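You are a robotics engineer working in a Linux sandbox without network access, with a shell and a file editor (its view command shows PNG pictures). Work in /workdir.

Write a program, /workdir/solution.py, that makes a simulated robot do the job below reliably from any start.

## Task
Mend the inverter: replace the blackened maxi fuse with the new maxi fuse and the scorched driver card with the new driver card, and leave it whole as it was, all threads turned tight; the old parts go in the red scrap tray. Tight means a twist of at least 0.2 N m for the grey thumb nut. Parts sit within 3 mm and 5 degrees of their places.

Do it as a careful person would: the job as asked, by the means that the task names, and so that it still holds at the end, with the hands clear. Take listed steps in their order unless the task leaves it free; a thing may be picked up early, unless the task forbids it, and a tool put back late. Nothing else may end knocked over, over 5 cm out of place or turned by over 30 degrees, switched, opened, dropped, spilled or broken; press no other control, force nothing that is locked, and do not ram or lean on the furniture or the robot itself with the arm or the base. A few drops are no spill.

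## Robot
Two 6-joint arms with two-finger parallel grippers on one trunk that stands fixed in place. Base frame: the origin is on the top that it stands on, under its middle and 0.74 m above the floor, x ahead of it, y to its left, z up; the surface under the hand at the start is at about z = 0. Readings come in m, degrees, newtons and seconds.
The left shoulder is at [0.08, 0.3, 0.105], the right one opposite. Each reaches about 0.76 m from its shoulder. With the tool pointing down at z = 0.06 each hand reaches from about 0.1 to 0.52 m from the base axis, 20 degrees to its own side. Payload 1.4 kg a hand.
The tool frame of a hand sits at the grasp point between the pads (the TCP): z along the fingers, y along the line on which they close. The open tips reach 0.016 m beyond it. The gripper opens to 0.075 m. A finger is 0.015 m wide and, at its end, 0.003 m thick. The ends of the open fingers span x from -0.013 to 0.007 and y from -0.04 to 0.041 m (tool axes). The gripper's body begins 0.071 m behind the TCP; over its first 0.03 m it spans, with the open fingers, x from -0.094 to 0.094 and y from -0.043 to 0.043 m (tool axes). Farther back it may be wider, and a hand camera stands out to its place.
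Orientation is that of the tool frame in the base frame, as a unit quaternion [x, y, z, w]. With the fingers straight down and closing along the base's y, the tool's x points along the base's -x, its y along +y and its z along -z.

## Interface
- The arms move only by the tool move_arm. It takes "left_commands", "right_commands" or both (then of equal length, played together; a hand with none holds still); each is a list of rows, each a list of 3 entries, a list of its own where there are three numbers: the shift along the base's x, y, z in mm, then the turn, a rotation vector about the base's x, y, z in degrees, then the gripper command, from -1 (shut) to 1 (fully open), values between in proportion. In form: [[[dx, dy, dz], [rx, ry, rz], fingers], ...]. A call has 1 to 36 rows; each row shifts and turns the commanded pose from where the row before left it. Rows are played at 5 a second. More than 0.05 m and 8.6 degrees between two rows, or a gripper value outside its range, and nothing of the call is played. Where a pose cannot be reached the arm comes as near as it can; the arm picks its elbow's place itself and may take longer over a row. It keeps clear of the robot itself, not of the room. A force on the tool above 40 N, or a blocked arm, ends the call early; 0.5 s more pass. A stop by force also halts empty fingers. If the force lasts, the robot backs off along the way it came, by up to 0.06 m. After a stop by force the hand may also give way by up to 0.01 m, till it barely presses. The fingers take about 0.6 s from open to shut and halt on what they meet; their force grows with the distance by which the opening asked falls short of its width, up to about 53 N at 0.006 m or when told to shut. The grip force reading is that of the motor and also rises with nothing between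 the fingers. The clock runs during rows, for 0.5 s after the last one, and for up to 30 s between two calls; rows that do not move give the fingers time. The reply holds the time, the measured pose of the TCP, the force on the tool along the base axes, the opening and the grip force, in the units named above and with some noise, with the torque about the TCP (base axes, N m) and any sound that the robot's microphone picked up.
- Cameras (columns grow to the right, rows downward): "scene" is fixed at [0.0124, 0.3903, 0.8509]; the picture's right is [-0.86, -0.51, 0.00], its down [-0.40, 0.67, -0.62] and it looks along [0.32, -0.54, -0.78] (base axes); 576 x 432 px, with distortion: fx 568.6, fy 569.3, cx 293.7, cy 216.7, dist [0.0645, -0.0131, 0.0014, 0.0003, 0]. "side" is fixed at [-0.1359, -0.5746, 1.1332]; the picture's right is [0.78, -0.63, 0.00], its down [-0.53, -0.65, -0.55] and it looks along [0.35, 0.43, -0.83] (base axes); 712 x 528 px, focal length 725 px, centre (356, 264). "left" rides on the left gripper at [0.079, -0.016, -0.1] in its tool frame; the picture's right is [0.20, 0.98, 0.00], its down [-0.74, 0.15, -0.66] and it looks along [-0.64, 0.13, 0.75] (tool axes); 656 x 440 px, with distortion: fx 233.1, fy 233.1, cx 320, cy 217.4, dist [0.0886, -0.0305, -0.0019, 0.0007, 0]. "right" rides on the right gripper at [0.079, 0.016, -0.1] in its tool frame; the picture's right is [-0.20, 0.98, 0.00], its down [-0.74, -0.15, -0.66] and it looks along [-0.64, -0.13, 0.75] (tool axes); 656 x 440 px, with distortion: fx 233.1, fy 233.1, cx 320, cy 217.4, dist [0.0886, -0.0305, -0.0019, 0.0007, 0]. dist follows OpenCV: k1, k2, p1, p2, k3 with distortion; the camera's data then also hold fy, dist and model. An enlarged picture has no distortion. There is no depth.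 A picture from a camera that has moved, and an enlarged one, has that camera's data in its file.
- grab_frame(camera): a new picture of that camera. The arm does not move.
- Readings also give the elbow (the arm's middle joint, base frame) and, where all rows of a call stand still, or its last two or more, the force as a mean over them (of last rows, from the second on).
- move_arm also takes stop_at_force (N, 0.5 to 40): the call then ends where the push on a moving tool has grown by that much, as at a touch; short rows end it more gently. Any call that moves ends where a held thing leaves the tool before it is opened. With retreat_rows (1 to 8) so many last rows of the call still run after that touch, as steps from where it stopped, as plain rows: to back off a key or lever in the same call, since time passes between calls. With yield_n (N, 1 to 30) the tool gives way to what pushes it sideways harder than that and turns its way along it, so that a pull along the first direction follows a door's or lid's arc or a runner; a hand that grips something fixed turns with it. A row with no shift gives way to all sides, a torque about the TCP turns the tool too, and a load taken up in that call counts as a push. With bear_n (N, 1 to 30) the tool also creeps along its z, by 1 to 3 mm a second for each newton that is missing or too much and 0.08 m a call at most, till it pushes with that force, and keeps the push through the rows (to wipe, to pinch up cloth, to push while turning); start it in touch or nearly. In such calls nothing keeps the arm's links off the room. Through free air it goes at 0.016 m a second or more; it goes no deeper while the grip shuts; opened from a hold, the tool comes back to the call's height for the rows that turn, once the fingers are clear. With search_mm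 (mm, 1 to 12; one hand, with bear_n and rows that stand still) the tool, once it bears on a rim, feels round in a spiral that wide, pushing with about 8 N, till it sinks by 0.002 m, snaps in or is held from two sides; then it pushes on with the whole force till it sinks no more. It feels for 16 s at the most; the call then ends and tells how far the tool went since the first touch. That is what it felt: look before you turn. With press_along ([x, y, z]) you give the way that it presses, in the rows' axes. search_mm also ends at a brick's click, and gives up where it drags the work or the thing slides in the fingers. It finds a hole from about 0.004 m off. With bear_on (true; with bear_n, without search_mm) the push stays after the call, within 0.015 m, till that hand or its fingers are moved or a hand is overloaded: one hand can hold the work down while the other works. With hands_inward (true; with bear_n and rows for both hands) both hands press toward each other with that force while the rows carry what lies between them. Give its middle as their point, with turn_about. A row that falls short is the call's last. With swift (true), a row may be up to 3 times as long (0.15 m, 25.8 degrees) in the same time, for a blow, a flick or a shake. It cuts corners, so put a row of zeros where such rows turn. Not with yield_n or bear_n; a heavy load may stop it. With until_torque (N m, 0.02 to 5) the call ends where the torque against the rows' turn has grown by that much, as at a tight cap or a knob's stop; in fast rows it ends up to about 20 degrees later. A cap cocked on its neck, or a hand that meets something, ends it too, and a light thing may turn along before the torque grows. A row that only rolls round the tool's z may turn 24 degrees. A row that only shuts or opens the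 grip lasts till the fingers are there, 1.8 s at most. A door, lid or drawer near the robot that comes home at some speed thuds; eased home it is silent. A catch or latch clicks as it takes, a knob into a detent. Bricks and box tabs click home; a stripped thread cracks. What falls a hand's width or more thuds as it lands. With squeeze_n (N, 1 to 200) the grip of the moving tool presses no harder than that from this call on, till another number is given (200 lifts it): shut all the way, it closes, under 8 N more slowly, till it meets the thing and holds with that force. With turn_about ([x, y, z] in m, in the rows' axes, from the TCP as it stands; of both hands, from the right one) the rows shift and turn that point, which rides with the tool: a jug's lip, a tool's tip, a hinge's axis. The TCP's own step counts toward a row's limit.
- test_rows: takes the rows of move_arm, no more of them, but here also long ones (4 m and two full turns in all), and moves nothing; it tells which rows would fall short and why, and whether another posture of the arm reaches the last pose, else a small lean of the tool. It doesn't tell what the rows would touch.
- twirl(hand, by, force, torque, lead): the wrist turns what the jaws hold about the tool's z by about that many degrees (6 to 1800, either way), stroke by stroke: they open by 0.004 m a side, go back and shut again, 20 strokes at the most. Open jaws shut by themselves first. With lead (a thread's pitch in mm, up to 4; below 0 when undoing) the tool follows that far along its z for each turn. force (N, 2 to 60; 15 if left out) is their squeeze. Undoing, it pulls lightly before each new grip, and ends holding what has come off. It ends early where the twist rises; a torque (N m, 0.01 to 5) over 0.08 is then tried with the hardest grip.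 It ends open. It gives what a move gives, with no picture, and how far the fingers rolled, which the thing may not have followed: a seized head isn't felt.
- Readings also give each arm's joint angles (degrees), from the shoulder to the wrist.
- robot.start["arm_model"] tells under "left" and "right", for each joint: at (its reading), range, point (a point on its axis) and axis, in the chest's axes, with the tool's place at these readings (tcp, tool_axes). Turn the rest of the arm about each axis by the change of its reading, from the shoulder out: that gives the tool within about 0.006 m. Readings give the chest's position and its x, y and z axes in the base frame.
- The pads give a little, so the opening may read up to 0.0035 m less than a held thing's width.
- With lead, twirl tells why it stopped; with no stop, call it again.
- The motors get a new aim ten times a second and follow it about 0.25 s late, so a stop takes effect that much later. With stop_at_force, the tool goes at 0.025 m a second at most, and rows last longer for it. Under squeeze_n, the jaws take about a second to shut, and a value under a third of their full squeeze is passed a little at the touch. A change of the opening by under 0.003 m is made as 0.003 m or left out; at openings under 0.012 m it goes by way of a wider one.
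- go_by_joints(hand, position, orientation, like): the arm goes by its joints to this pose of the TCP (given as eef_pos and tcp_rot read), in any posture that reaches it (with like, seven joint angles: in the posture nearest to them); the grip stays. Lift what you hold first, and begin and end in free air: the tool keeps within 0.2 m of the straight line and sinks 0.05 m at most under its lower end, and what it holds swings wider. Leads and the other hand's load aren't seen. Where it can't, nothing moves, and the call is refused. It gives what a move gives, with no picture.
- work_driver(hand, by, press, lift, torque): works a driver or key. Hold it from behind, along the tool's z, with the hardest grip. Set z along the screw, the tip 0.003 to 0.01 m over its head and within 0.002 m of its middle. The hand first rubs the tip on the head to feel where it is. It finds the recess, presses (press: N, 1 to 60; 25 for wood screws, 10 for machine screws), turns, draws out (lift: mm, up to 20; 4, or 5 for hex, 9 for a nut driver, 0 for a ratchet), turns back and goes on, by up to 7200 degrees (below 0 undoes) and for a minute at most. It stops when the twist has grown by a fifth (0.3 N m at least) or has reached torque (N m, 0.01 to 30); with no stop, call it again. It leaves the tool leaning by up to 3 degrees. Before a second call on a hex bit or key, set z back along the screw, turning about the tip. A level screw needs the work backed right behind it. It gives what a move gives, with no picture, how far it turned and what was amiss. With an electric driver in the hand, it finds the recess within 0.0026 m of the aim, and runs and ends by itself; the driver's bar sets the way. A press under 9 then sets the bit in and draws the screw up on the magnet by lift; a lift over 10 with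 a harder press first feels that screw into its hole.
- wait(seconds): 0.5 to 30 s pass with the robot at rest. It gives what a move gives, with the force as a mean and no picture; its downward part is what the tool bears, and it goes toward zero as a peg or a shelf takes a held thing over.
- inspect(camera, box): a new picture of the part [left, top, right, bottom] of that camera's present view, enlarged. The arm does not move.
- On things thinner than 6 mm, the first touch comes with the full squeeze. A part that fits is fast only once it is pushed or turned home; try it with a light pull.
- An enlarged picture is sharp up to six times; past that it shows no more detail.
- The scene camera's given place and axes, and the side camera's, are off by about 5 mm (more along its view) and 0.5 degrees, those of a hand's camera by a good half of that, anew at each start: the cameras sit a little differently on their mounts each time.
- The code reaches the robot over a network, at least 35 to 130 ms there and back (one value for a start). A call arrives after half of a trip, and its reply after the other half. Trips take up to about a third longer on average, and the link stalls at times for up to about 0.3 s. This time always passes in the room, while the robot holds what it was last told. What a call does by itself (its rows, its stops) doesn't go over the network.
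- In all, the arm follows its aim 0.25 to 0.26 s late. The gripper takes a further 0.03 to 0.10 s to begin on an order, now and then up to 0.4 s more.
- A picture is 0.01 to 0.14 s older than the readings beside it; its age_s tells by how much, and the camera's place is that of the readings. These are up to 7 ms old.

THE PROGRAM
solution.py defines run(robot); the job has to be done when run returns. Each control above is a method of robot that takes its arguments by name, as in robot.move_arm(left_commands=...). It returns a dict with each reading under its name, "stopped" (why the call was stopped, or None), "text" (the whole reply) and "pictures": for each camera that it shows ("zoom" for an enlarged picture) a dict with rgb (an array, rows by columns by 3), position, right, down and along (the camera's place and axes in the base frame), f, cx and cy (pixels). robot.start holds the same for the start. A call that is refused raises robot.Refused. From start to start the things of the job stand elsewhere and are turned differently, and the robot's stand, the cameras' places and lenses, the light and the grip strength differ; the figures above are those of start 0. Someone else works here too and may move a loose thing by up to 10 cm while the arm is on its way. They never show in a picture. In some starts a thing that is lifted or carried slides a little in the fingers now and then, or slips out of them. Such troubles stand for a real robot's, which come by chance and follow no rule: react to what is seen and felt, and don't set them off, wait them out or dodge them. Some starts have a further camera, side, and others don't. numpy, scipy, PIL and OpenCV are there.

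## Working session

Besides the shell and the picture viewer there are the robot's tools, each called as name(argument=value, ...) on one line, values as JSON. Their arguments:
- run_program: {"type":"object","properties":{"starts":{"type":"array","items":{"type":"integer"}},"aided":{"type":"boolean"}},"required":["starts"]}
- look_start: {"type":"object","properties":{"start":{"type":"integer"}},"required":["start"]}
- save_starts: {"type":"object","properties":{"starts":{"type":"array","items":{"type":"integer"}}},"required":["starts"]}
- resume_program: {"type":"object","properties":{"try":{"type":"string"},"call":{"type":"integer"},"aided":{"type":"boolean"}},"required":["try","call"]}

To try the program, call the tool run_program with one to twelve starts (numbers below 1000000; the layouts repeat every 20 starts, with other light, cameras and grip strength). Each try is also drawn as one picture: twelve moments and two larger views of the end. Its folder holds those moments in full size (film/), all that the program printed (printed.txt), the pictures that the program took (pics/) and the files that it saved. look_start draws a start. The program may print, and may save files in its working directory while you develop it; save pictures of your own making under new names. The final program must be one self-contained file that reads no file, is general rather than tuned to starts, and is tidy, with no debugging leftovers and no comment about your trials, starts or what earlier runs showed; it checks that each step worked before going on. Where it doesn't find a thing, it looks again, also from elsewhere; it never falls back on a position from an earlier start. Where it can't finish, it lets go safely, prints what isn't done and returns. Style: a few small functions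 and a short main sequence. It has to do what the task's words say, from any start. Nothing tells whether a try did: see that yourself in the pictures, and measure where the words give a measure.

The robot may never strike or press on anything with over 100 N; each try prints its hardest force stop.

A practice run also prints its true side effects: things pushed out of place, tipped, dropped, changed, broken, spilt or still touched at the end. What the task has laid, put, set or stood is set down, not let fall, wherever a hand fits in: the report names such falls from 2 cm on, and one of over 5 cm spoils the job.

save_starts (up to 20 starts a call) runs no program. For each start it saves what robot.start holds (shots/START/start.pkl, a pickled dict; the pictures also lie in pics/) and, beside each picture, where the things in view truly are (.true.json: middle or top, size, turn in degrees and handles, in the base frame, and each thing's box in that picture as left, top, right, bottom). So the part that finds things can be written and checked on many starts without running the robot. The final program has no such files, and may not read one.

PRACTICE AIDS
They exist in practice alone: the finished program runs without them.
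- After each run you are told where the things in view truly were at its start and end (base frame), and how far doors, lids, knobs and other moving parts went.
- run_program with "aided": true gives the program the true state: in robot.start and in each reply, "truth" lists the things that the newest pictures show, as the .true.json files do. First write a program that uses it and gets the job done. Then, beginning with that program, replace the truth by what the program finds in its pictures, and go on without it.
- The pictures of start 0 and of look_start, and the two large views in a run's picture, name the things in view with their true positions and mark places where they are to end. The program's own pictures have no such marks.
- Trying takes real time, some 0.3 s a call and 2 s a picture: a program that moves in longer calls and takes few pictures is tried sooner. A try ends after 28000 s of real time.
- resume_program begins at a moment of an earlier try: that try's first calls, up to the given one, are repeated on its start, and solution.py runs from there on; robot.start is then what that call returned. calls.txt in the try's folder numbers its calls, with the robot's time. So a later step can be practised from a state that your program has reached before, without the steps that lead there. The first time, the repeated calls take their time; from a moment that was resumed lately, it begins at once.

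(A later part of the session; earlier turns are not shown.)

View /tmp/m.png

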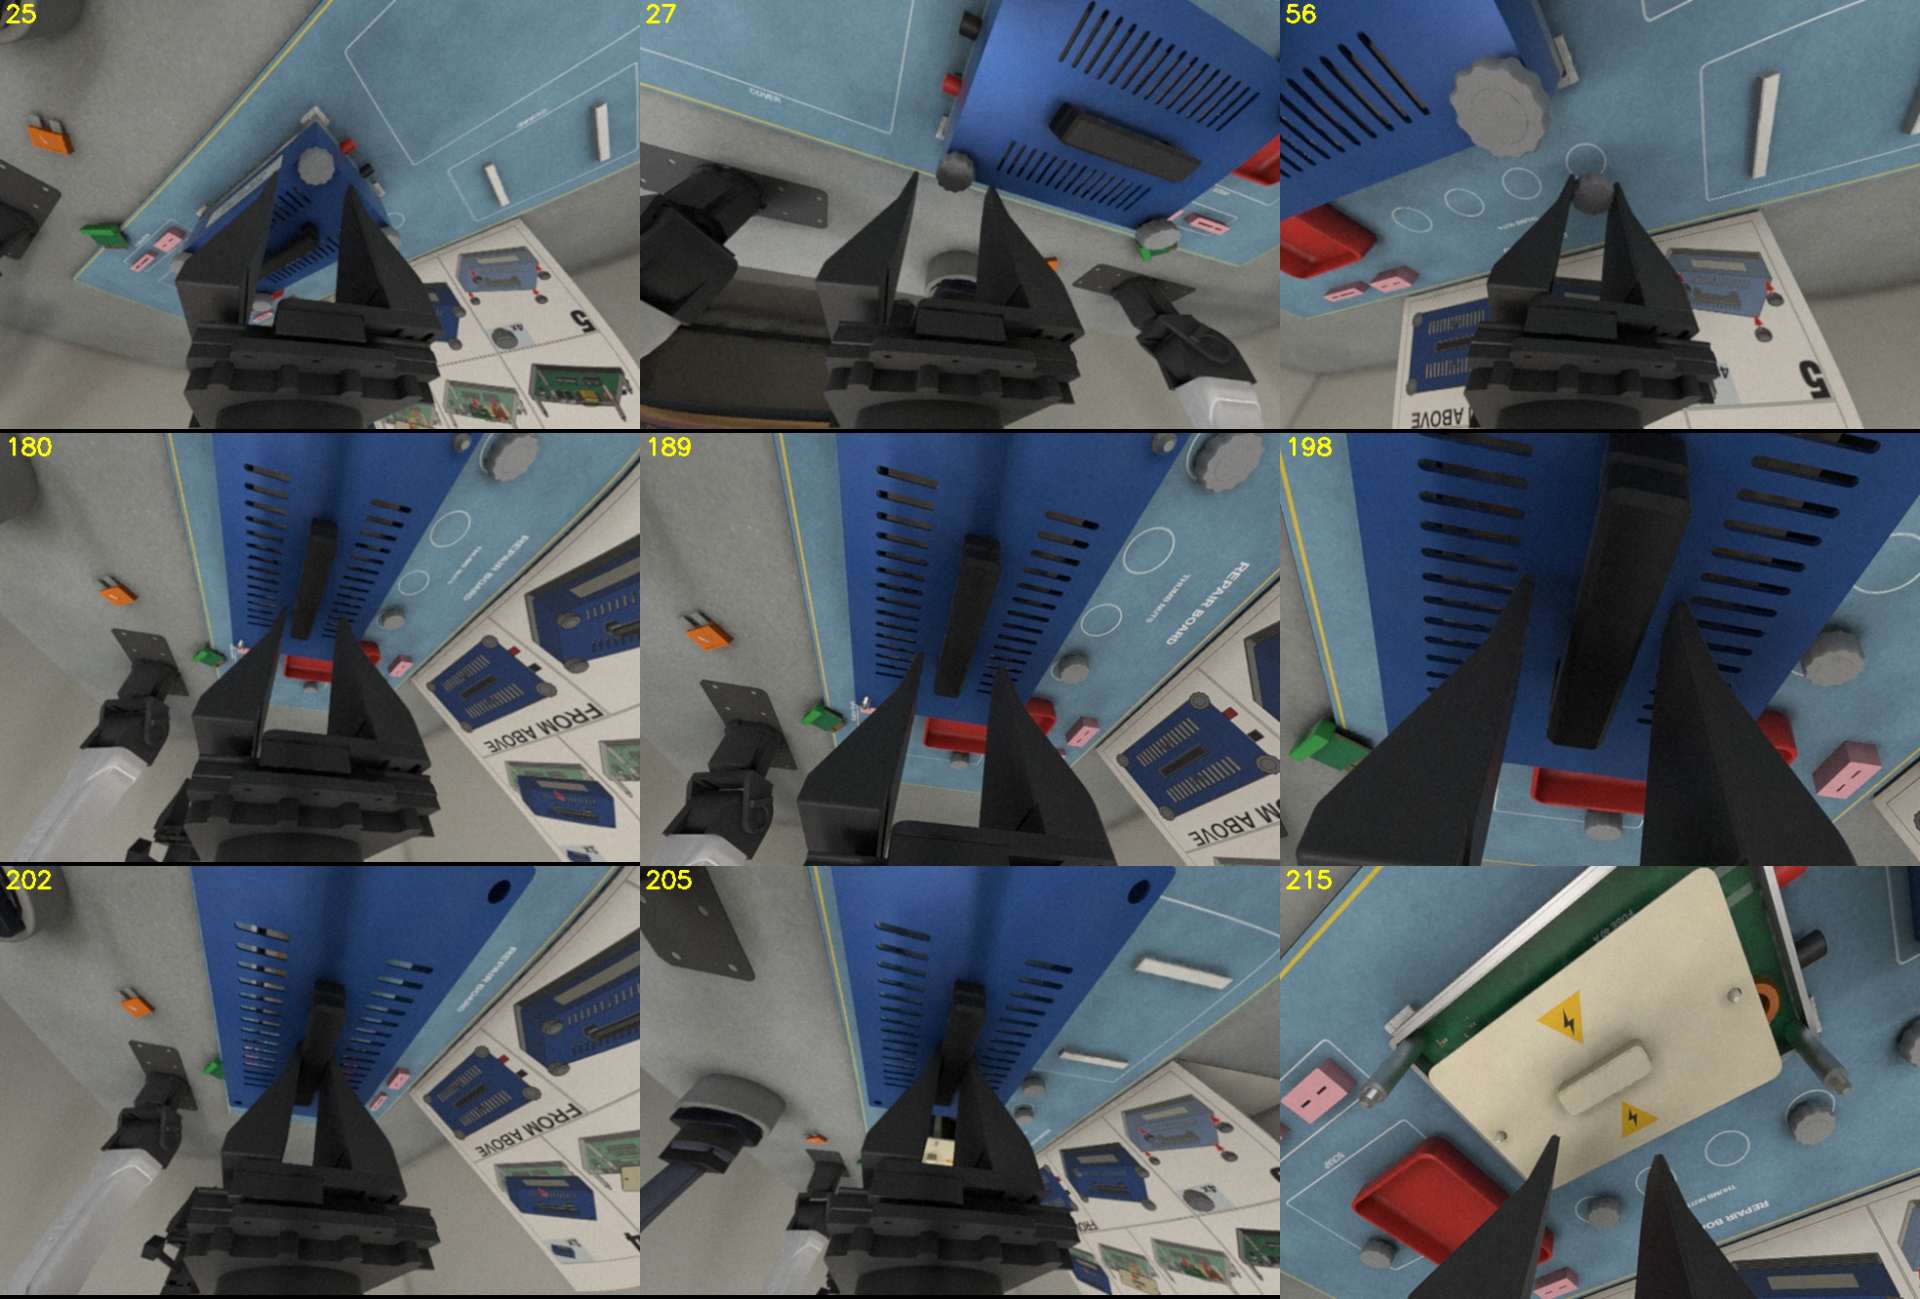

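```bash
cd /workdir; wc -l dev/*.py; cat dev/core.py
```

```text
   43 dev/base0.py
  644 dev/core.py
   61 dev/dbg.py
   25 dev/dl.py
   25 dev/e1.py
   29 dev/e10.py
   19 dev/e11.py
   19 dev/e12.py
   19 dev/e13.py
   40 dev/e14.py
   23 dev/e2.py
   15 dev/e3.py
   22 dev/e4.py
   18 dev/e5.py
   15 dev/e6.py
   26 dev/e7.py
   12 dev/e8.py
   17 dev/e9.py
   77 dev/job0.py
   57 dev/job1.py
   61 dev/kin.py
   18 dev/kin0.py
   99 dev/new.py
   24 dev/off.py
  103 dev/parts.py
   78 dev/vis0.py
 1589 total
import functools
import itertools

import cv2
import numpy as np
from scipy.optimize import least_squares
from scipy.spatial.transform import Rotation

# ---------------------------------------------------------------- geometry (mm, degrees)

X, Y, Z = np.eye(3)


def turn(vector):
    return cv2.Rodrigues(np.radians(np.array(vector, float)))[0]


def angles(rotation):
    return np.degrees(Rotation.from_matrix(rotation).as_rotvec())


def pose(place=(0, 0, 0), rotation=np.eye(3)):
    result = np.eye(4)
    result[:3, :3], result[:3, 3] = rotation, place
    return result


def twist(six):
    return pose(six[:3], turn(six[3:]))


def untwist(frame):
    return np.r_[frame[:3, 3], angles(frame[:3, :3])]


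def inv(frame):
    return pose(-frame[:3, :3].T @ frame[:3, 3], frame[:3, :3].T)


def apply(frame, points):
    return np.asarray(points, float) @ frame[:3, :3].T + frame[:3, 3]


def shifted(frame, by):
    return pose(frame[:3, 3] + by, frame[:3, :3])


def tool(place, yaw=0, pitch=0):
    """Fingers down with the camera behind them, leaned forward by pitch, then headed along yaw."""
    return pose(place, turn(Z * yaw) @ turn(Y * (180 - pitch)))


def heading(vector):
    return np.degrees(np.arctan2(vector[1], vector[0]))


def wrap(angle, period=360):
    return (angle + period / 2) % period - period / 2


norm = np.linalg.norm

# ---------------------------------------------------------------- the arm's kinematics

LOW = np.array([-148, -88, 2, -88, 2, -118.])
HIGH = np.array([173, 118, 175, 88, 178, 118.])
UPPER_ARM, FOREARM, WRIST, TOOL = 264., np.array([245., 0, 60]), 74., np.array([44, 0, 166.4])
DEAD_BAND = np.array([.42, .7, .6, .42, .6, .55])
PLAY = np.array([.17, .04, .03, .06, .1, .14])
STIFFNESS = np.radians([80, 80, 80, 10, 10, 10])
SAFE = 138
APEX = np.array([7., 0, 13])


def forward(side, q):
    """Tool pose in the frame of the arm's foot; side is 1 for the right arm and -1 for the left."""
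    rotation = turn(Z * side * q[0])
    place = rotation @ (20 * X)
    for pitch, link in ((q[1], UPPER_ARM * Z), (q[2] - 90, FOREARM), (q[3], WRIST * X)):
        rotation = rotation @ turn(Y * pitch)
        place = place + rotation @ link
    rotation = rotation @ turn(Z * side * (90 - q[4])) @ turn(X * side * q[5]) @ turn(Y * 90)
    return pose(place + rotation @ TOOL, rotation)


def inverse(side, frame):
    """Joint angles for a tool pose; beyond the arm's length the elbow is put outside its range."""
    wrist = apply(frame, -TOOL)
    yaw = heading(wrist)
    local = turn(-Z * yaw) @ frame[:3, :3]
    pitch = np.degrees(np.arctan2(-local[2, 2], local[0, 2]))
    bend = np.degrees(np.arcsin(np.clip(local[1, 2], -1, 1)))
    joint = np.array([norm(wrist[:2]) - 20, 0, wrist[2]]) - turn(Y * pitch) @ (WRIST * X)
    cosine = (UPPER_ARM ** 2 + joint @ joint - FOREARM @ FOREARM) / (2 * UPPER_ARM * norm(joint))
    shoulder = np.degrees(np.arctan2(joint[0], joint[2]) - np.arccos(np.clip(cosine, -1, 1)))
    fore = joint - turn(Y * shoulder) @ (UPPER_ARM * Z)
    slope = np.degrees(np.arctan2(FOREARM[2], FOREARM[0]) - np.arctan2(fore[2], fore[0]))
    rest = (turn(Y * pitch) @ turn(Z * bend)).T @ local
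    elbow = slope - shoulder + 90 - 1000 * max(0, abs(cosine) - 1)
    return np.array([side * yaw, shoulder, elbow, wrap(pitch - slope), 90 - side * bend, side * heading(rest[1:, 1])])


def margin(q):
    return min((q - LOW).min(), (HIGH - q).min())

# ---------------------------------------------------------------- pictures


class Picture:
    def __init__(self, data):
        self.rgb = data['rgb'].astype(np.float32)
        self.size = np.array(self.rgb.shape[1::-1])
        self.focal = np.array([data['f'], data.get('fy', data['f'])])
        self.centre = np.array([data['cx'], data['cy']])
        self.dist = np.array(data.get('dist', np.zeros(5)), float)
        axes = Rotation.from_matrix(np.array([data['right'], data['down'], data['along']]).T)
        self.frame = pose(1000 * np.array(data['position']), axes.as_matrix())

    def pixels(self, local):
        depth = np.maximum(local[..., 2], 1e-3)
        x, y = np.clip(local[..., 0] / depth, -3, 3), np.clip(local[..., 1] / depth, -3, 3)
        k1, k2, p1, p2 = self.dist[:4]
        r = np.minimum(x * x + y * y, 3)
        k = 1 + k1 * r + k2 * r * r
        return np.stack([x * k + 2 * p1 * x * y + p2 * (r + 2 * x * x),
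                         y * k + 2 * p2 * x * y + p1 * (r + 2 * y * y)], -1) * self.focal + self.centre

    def project(self, points):
        return self.pixels(apply(inv(self.frame), points))

    def inside(self, pixels, border=3):
        return ((pixels > border) & (pixels < self.size - 1 - border)).all(-1)

    def rays(self, pixels):
        flat = (np.reshape(pixels, (-1, 1, 2)).astype(float) - self.centre) / self.focal
        flat = cv2.undistortPoints(flat, np.eye(3), self.dist)[:, 0]
        return np.c_[flat, np.ones(len(flat))]

    def on_level(self, pixels, height):
        rays = self.rays(pixels) @ self.frame[:3, :3].T
        return self.frame[:3, 3] + rays * ((height - self.frame[2, 3]) / rays[:, 2])[:, None]


def sample(image, pixels):
    pixels = pixels.astype(np.float32)
    return cv2.remap(image, pixels[..., 0], pixels[..., 1], cv2.INTER_LINEAR)


def blur(image, sigma):
    return cv2.GaussianBlur(image, (0, 0), sigma)

# ---------------------------------------------------------------- fitting wire models to pictures


def line(start, end, step=2., trim=0.):
    """Points along a line, each with the line's direction."""
    start, end = np.array(start, float), np.array(end, float)
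    length = norm(end - start)
    count = max(1, int((length - 2 * trim) / step))
    along = trim + (np.arange(count) + .5) * (length - 2 * trim) / count
    return np.c_[start + along[:, None] * (end - start) / length, np.tile((end - start) / length, (count, 1))]


def rectangle(x0, x1, y0, y1, z, step=2., trim=0.):
    corners = [(x0, y0, z), (x1, y0, z), (x1, y1, z), (x0, y1, z)]
    return np.vstack([line(corners[k - 1], corners[k], step, trim) for k in range(4)])


def circle(centre, radius, count=24):
    angle = np.arange(count) * 2 * np.pi / count
    return np.c_[centre + radius * np.c_[np.cos(angle), np.sin(angle), 0 * angle],
                 -np.sin(angle), np.cos(angle), 0 * angle]


def outline(picture, view, wires):
    """Where the wires fall in the picture, their normals there, and which are in view."""
    local = apply(view, wires[:, :3])
    pixels = picture.pixels(local)
    along = picture.pixels(local + .3 * wires[:, 3:6] @ view[:3, :3].T) - pixels
    along /= norm(along, axis=1, keepdims=True) + 1e-9
    seen = picture.inside(pixels) & (local[:, 2] > 20) & (norm(local[:, :2], axis=1) < 1.7 * local[:, 2])
    return pixels, along[:, ::-1] * [-1, 1], seen


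def peaks(profile, offsets, least):
    """Offset of each row's best peak, nearer ones preferred, and whether it is strong enough."""
    rows = np.arange(len(profile))
    best = np.argmax(profile * (1 - .4 * abs(offsets) / offsets[-1]), 1)
    inner = np.clip(best, 2, len(offsets) - 3)
    before, peak, after = profile[rows, inner - 2], profile[rows, inner], profile[rows, inner + 2]
    fine = np.clip((before - after) / np.minimum(before - 2 * peak + after, -1e-6), -2, 2)
    return offsets[inner] + fine * (offsets[1] - offsets[0]), (best == inner) & (peak > least) & (before * after > 0)


def fit(picture, start, spread, match, reaches, noise=.5):
    """Refine a model's pose in the camera frame. spread is the covariance of a twist in the model's axes.

    match(view, reach) gives model points, the pixels that they were found at, and the normals there.
    Returns the twist, its covariance and the number of points that agree.
    """
    prior, change = np.linalg.inv(spread), np.zeros(6)
    for reach in reaches:
        points, found, normals = match(start @ twist(change), reach)
        scale = max(reach / 5, noise)

        def misses(six):
            return ((picture.pixels(apply(start @ twist(six), points)) - found) * normals).sum(1)

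        for _ in range(4):
            miss = misses(change)
            slopes = np.stack([(misses(change + 1e-3 * unit) - miss) / 1e-3 for unit in np.eye(6)], 1)
            weights = 1 / (scale * (1 + (miss / scale) ** 2)) ** 2
            information = slopes.T @ (slopes * weights[:, None]) + prior
            change = change - np.linalg.solve(information, slopes.T @ (weights * miss) + prior @ change)
    return change, np.linalg.inv(information), int((abs(miss) < 1.5 * scale).sum())


BOARD_LINES = np.vstack(
    [rectangle(*sides, 8, 4, 6) for sides in ((-110, 210, -380, 380), (-80, 56, 142, 348), (86, 190, 167, 323),
                                             (-20, 84, -287, -143), (-79, -45, -273, -137))]
    + [circle((118, y, 8), 15) for y in (-84, -28, 28, 84)])


def painted_lines(picture):
    """How much each pixel looks like a light line on the blue board."""
    smooth = blur(picture.rgb, .6)
    width = 2 * int(picture.focal[0] / 75) + 1
    ground = cv2.morphologyEx(smooth, cv2.MORPH_OPEN, np.ones((width, width), np.uint8))
    red, green, blue = ground.transpose(2, 0, 1) + 1
    board = (red < .93 * green) & (red > .5 * green) & (blue > .98 * green) & (blue < 1.35 * green) & (green > 45)
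    return (smooth[..., 0] - red + 1) / (green + 20) * cv2.dilate(board.astype(np.uint8), None)


def match_board(picture, lines, origin):
    wires = BOARD_LINES.copy()
    wires[:, :3], wires[:, 3:] = apply(origin, wires[:, :3]), wires[:, 3:] @ origin[:3, :3].T
    border = (abs(BOARD_LINES[:, 0] - 50) == 160) | (abs(BOARD_LINES[:, 1]) == 380)

    def match(view, reach):
        pixels, normals, seen = outline(picture, view, wires)
        aside = picture.pixels(apply(view, wires[:, :3] + np.cross(wires[:, 3:], origin[:3, 2]))) - pixels
        if reach < 4:
            seen &= abs((aside * normals).sum(1)) > np.where(border, .75, .35)
        offsets = np.arange(-reach, reach + .1, .5)
        offset, strong = peaks(sample(lines, pixels[:, None] + normals[:, None] * offsets[:, None]), offsets, .07)
        return wires[seen & strong, :3], (pixels + normals * offset[:, None])[seen & strong], normals[seen & strong]
    return match


def likely_turns(picture, lines, span):
    """Turns of the camera that lay the board's lines best on those in the picture."""
    nearness = np.exp(-cv2.distanceTransform((lines < .12).astype(np.uint8), cv2.DIST_L2, 3) ** 2 / 18)
    view = inv(picture.frame)
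    local = apply(view, BOARD_LINES[outline(picture, view, BOARD_LINES)[2], :3][::3])
    steps = np.arange(-span, span + .1)
    turns = Rotation.from_rotvec(np.stack(np.meshgrid(steps, steps, steps[::2]), -1).reshape(-1, 3), degrees=True)
    score = sample(nearness, picture.pixels(local @ turns.as_matrix())).sum(1)
    return [pose(rotation=turns[k].as_matrix()) for k in np.argsort(-score)[:6]]


def plan_view(picture, image, xs, ys, height):
    """An image of a picture's size, laid flat on a level; its rows run along x and its columns along y."""
    return sample(image, picture.project(np.stack(np.broadcast_arrays(xs[:, None], ys, height), -1)))


def find_board(picture):
    """The board's level pose as a fixed camera has it, that camera's pose on the board, and the points that agree."""
    lines, xs, ys = painted_lines(picture), np.arange(-100, 900, 4), np.arange(-800, 900, 4)
< truncated lines 317-405 >
...    self.foot = pose((60, -300 * self.side, 105))
        self.placed = self.foot
        self.errors, self.doubt = np.zeros(24), np.diag(self.SPREAD ** 2)
        self.sag, self.slack, self.grip, self.q = np.zeros(6), np.zeros(6), 1., None
        self.read(robot.start)
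        self.command = self.q
        self.lens = Picture(robot.start['pictures'][name])
        self.mount = inv(self.foot @ forward(self.side, self.q)) @ self.lens.frame

    def read(self, reply):
        self.reply = reply
        reading = pose(1000 * np.array(reply[self.name + '_eef_pos']),
                       Rotation.from_quat(reply[self.name + '_tcp_rot']).as_matrix())
        before, self.q = self.q, inverse(self.side, inv(self.foot) @ reading)
        self.width = 1000 * reply[self.name + '_width']
        self.force = np.array(reply[self.name + '_wrist_force'])
        self.torque = np.array(reply[self.name + '_ft_torque'])
        if before is not None:
            self.slack = np.clip(self.slack + self.q - before, -PLAY, PLAY)
            keep = np.r_[np.ones(18), np.full(6, np.exp(-norm(self.q - before) / 120))]
            self.errors = self.errors * keep
            self.doubt = self.doubt * np.outer(keep, keep) + np.diag((1 - keep ** 2) * self.SPREAD ** 2)

    def true(self, q=None, errors=None):
        q, errors = self.q if q is None else q, self.errors if errors is None else errors
        arm = forward(self.side, q - np.clip(self.slack + q - self.q, -PLAY, PLAY) + errors[:6])
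        return self.placed @ twist(errors[6:12]) @ arm @ twist(errors[12:18] + errors[18:])

    def joints(self, frame):
        """Motor angles for a true pose, before the gears' play."""
        arm = inv(self.placed @ twist(self.errors[6:12])) @ frame @ inv(twist(self.errors[12:18] + self.errors[18:]))
        return inverse(self.side, arm) - self.errors[:6]

    @property
    def base(self):
        return self.placed @ inv(self.foot)

    @property
    def place(self):
        return self.true()[:3, 3]

    # ---- moving

    def commands(self, path):
        """Commands that draw the joints along a path, each leading by the joint's play and dead band."""
        lead, slack = np.clip(self.command - self.q - self.sag, -DEAD_BAND, DEAD_BAND), self.slack
        result, last = [], self.q - self.slack
        for q in path:
            lead = np.clip(lead + 15 * (q - last), -DEAD_BAND, DEAD_BAND)
            slack = np.clip(slack + 3 * (q - last), -PLAY, PLAY)
            result.append(q + slack + lead + self.sag)
            last = q
        return result

    def play(self, commands, rest=2, first=0, **options):
        """Send joint commands as rows of the tool's pose; returns why the arm stopped early, if it did."""
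        still = [[0, 0, 0], [0, 0, 0], self.grip]
        rows, before, scale = [still] * first, forward(self.side, self.command), 3 if options.get('swift') else 1
        for self.command in np.clip(np.reshape(commands, (-1, 6)), LOW + .5, HIGH - .5):
            after = forward(self.side, self.command)
            shift, rotation = after[:3, 3] - before[:3, 3], angles(after[:3, :3] @ before[:3, :3].T)
            parts = int(max(norm(shift) / 48, norm(rotation) / 8.4) / scale) + 1
            rows += [[(shift / parts).tolist(), (rotation / parts).tolist(), self.grip]] * parts
            before = after
        rows += [still] * rest
        for begin in range(0, len(rows), 36):
            self.read(self.robot.move_arm(**{self.name + '_commands': rows[begin:begin + 36]}, **options))
            if self.reply['stopped'] or 'out of reach' in self.reply['text']:
                self.command = self.q
                return self.reply['stopped'] or 'out of reach'

    def strain(self, q, force):
        """How far the command has to lie beyond the joint angles q for the tool to push with a force."""
        here = self.true(q)[:3, 3]
        levers = np.array([self.true(q + .5 * unit)[:3, 3] - here for unit in np.eye(6)]) / np.radians(.5) / 1000
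        return levers @ force / STIFFNESS

    def follow(self, path, force=None, **options):
        commands = self.commands(path)
        if force is not None:
            commands = [command + self.strain(q, force) for command, q in zip(commands, path)]
        return self.play(commands, **options)

    def bearing(self, place):
        return heading(place - self.placed[:3, 3])

    def eased(self, frame):
        """A tool pose leaned outward as little as the wrist's range asks for."""
        across = turn(Z * self.bearing(frame[:3, 3])) @ Y
        for _ in range(12):
            q = self.joints(frame)
            excess = 8 if q[2] < LOW[2] else min(q[3] - HIGH[3] + 2.5, 16) / 2
            if excess < .1:
                break
            frame = pose(frame[:3, 3], turn(-across * excess) @ frame[:3, :3])
        return frame

    def room(self, frame):
        return margin(self.joints(frame))

    def shape(self, frame, width):
        """Points on the hand and on the wrist's motor, which stands out from it."""
        wrist = apply(frame, -TOOL)
        across = turn(Z * self.bearing(wrist)) @ Y
        out = np.cross(frame[:3, 2], across) / norm(np.cross(frame[:3, 2], across))
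        motor = np.array([(x, y, z) for x in (-25, 10, 45) for y in (-35, 0, 35) for z in (60, 100)])
        return np.vstack([apply(frame, hand_shape(width)), wrist + motor @ [np.cross(out, across), across, out]])

    def clearance(self, frame, width, obstacles):
        """The gap between the hand at a pose and the obstacles or the robot itself."""
        q, points = self.joints(frame), self.shape(frame, width)
        shoulder = self.placed @ pose(rotation=turn(Z * self.side * q[0])) @ pose(20 * X, turn(Y * q[1]))
        body = [Rod(apply(self.placed, [-105 * Z, 10 * Z]), 42), Rod(apply(shoulder, [0 * Z, UPPER_ARM * Z]), 43),
                Rod(apply(self.base, [-40 * Z, 25 * Z]), 52), Rod(apply(self.base, [0 * Z, 75 * Z]), 38),
                Rod(apply(self.base, [(0, 0, 90), (-170, 0, 600)]), 28)]
        return min(obstacle.distance(points).min() for obstacle in body + obstacles)

    def choose(self, options, obstacles, enough=8.):
        """Of options (cost, opening, poses, ...), the one in reach with the most clearance for its cost."""
        best, chosen = -np.inf, None
        for option in sorted(options, key=lambda option: option[0]):
            cost, width, frames = option[:3]
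            if enough - cost > best and min(map(self.room, frames)) > 3:
                gap = min(self.clearance(frame, width, obstacles) for frame in frames)
                if gap > 0 and min(gap, enough) - cost > best:
                    best, chosen = min(gap, enough) - cost, option
        if chosen is None:
            raise Failed(f'the {self.name} hand has no room')
        self.gap = best + chosen[0]
        return chosen[1:]

    def swing(self, frame, step=7.):
        """Travel through free air, joint by joint but without sinking on the way."""
        frame, start, height = self.eased(frame), self.q - self.slack, self.place[2]
        goal = np.clip(self.joints(frame), LOW + 2, HIGH - 2)
        count = int(max(abs(goal - start)[:5].max(), abs(goal - start)[5] / 2, norm(frame[:3, 3] - self.place) / 5) / step) + 1
        path = []
        for part in np.arange(1, count + 1) / count:
            between = self.true(start + part * (goal - start))
            between[2, 3] = max(between[2, 3], height + part * (frame[2, 3] - height))
            path.append(self.joints(self.eased(between)))
        return self.follow(path[:-1] + [goal], swift=True)

    def glide(self, frame, step=10., **options):
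        """Move in a straight line, by about step mm a row."""
        start = self.true()
        shift, rotation = frame[:3, 3] - start[:3, 3], angles(frame[:3, :3] @ start[:3, :3].T)
        count = int(max(norm(shift), 2 * norm(rotation)) / step) + 1
        frames = [pose(start[:3, 3] + part * shift, turn(part * rotation) @ start[:3, :3])
                  for part in np.arange(1, count + 1) / count]
        return self.follow([self.joints(self.eased(frame)) for frame in frames], **options)

    def rise(self, height, step=15.):
        if self.place[2] < height - 5:
            self.glide(shifted(self.true(), Z * (height - self.place[2])), step, rest=0)

    def travel(self, frame, height=SAFE):
        """Go up, over and down to a pose."""
        self.rise(height)
        self.swing(shifted(frame, Z * max(0, height - frame[2, 3])))
        if frame[2, 3] < height:
            self.glide(frame, 15)

    def span(self, place):
        """The least and the greatest heading that the upright tool can take at a place."""
        headings = self.bearing(place) + np.arange(-130, 131, 2)
        headings = [yaw for yaw in headings if abs(self.joints(tool(place, yaw))[5]) < HIGH[5] - 6]
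        return headings[0], headings[-1]

    def circling(self, frame, by, rise=0., step=22.):
        """A joint path that turns a tool pose about the upright through it."""
        count = int(abs(by) / step) + 1
        return [self.joints(self.eased(pose(frame[:3, 3] + Z * rise * part, turn(Z * by * part) @ frame[:3, :3])))
                for part in np.arange(1, count + 1) / count]

    def nudge(self, shift):
        """Shift the tool a little by those of the three big joints that matter."""
        links = self.q - self.slack
        slopes = np.stack([self.true(self.q + unit)[:3, 3] - self.true(self.q - unit)[:3, 3] for unit in np.eye(6)[:3]], 1) / 2
        change = np.linalg.solve(slopes, shift)
        change[abs(change) * norm(slopes, axis=0) < .25] = 0
        return self.follow([links + np.r_[change, 0, 0, 0]])

    def settle(self, frame, within=.6, square=.7):
        frame = self.eased(frame)
        for _ in range(8):
            lag = self.command - self.q
            self.sag = np.clip(self.sag, lag - DEAD_BAND, lag + DEAD_BAND)
            if norm(angles(frame[:3, :3] @ self.true()[:3, :3].T)) > square:
                self.glide(frame)
            elif norm(frame[:3, 3] - self.place) > within:
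                self.nudge(frame[:3, 3] - self.place)
            else:
                return True
        return False

    def opening(self, width):
        """Set the opening that the next rows ask for."""
        self.grip = float(np.clip(width / 37.5 - 1, -1, 1))

    def jaws(self, width):
        self.opening(width)
        self.play([], rest=1)

    # ---- seeing

    def picture(self, box=None):
        reply = self.robot.grab_frame(camera=self.name) if box is None else self.robot.inspect(camera=self.name, box=box)
        picture = Picture(next(iter(reply['pictures'].values())))
        picture.frame = self.true() @ self.mount
        return picture

    def zoom(self, point, radius):
        """An enlarged picture of what lies within radius of a point."""
        self.lens.frame = self.true() @ self.mount
        half = np.clip(radius * self.lens.focal[0] / apply(inv(self.lens.frame), point)[2], 36, 215)
        half = half * self.lens.size / self.lens.size[1]
        middle = np.clip(self.lens.project(point), half, self.lens.size - half)
        return self.picture([int(value) for value in np.r_[middle - half, middle + half]])

    def learn(self, change, covariance, slopes):
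        """Take in a tool twist that a picture gave."""
        spread = slopes @ self.doubt @ slopes.T
        gain = self.doubt @ slopes.T @ np.linalg.inv(spread)
        wanted = self.true() @ twist(change)
        for _ in range(3):
            self.errors = self.errors + gain @ untwist(inv(self.true()) @ wanted)
        self.doubt = self.doubt - gain @ (spread - covariance) @ gain.T

    def slopes(self):
        back = inv(self.true())
        return np.stack([untwist(back @ self.true(errors=self.errors + .01 * unit)) for unit in np.eye(24)], 1) / .01

    def locate(self):
        """Find the hand's true pose from the board's lines; returns the picture."""
        picture, slopes = self.picture(), self.slopes()
        lines, spread = painted_lines(picture), slopes @ self.doubt @ slopes.T
        starts = [np.eye(4)] + (likely_turns(picture, lines, 8) if spread[3:, 3:].trace() > 2 else [])
        fits = []
        for start in starts:
            frame = picture.frame @ start @ inv(self.mount)
            change, covariance, count = fit(picture, inv(self.mount), spread, match_board(picture, lines, inv(frame)),
                                            (8, 5, 3, 2))
            fits.append((count, frame @ inv(twist(change)), covariance))
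        self.count, frame, covariance = max(fits, key=lambda entry: entry[0])
        self.surprise = untwist(inv(self.true()) @ frame)
        if self.count > 60:
            self.learn(self.surprise, covariance, slopes)
        picture.frame = self.true() @ self.mount
        return picture

    def fingertips(self):
        """Rays from the camera to the two fingertips."""
        picture = self.picture([232, 140, 408, 258])
        bright, found = blur(picture.rgb, .8).max(2), []
        for side in (-1, 1):
            x, y = picture.pixels(apply(inv(self.mount), [5, side * (self.width / 2 + 1), 16])).astype(int)
            left, top = max(x - 45, 0), max(y - 45, 0)
            patch = bright[top:y + 45, left:x + 45]
            dark = patch < .6 * np.percentile(patch, 4) + .4 * min(np.percentile(patch[:15], 20), 2.5 * np.percentile(patch, 4))
            dark = cv2.morphologyEx(dark.astype(np.uint8), cv2.MORPH_OPEN, cv2.getStructuringElement(cv2.MORPH_ELLIPSE, (5, 5)))
            _, labels, stats, _ = cv2.connectedComponentsWithStats(dark)
            rows, columns = np.nonzero(labels == 1 + stats[1:, 4].argmax())
            widths = np.bincount(rows)
            share = np.clip(150 - np.cumsum(widths) + widths, 0, widths) / np.maximum(widths, 1)
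            found.append([np.average(columns, weights=share[rows]) + left, np.average(rows, weights=share[rows]) + top])
        return picture.rays(np.array(found))[:, :2]

    def calibrate(self):
        """Find where the camera sits on the hand, from its view of the fingertips over the bare board."""
        views = []
        for width in (75, 50, 25):
            self.jaws(width)
            views.append((self.width, self.fingertips()))

        def mount(five):
            return pose(self.mount[:3, 3] + five[:3], turn([five[3], 0, five[4]]) @ self.mount[:3, :3])

        def misses(five):
            tips = np.array([apply(inv(mount(five)), APEX + np.outer([-1, 1], Y) * (width / 2 + 1.57)) for width, _ in views])
            return np.r_[140 * (tips[..., :2] / tips[..., 2:] - [rays for _, rays in views]).ravel(), .03 * five[3:]]

        result = least_squares(misses, np.zeros(5))
        self.cal = np.r_[result.x, abs(result.fun).max()]
        if abs(result.fun).max() > .4:
            return False
        self.mount = mount(result.x)
        return True
```

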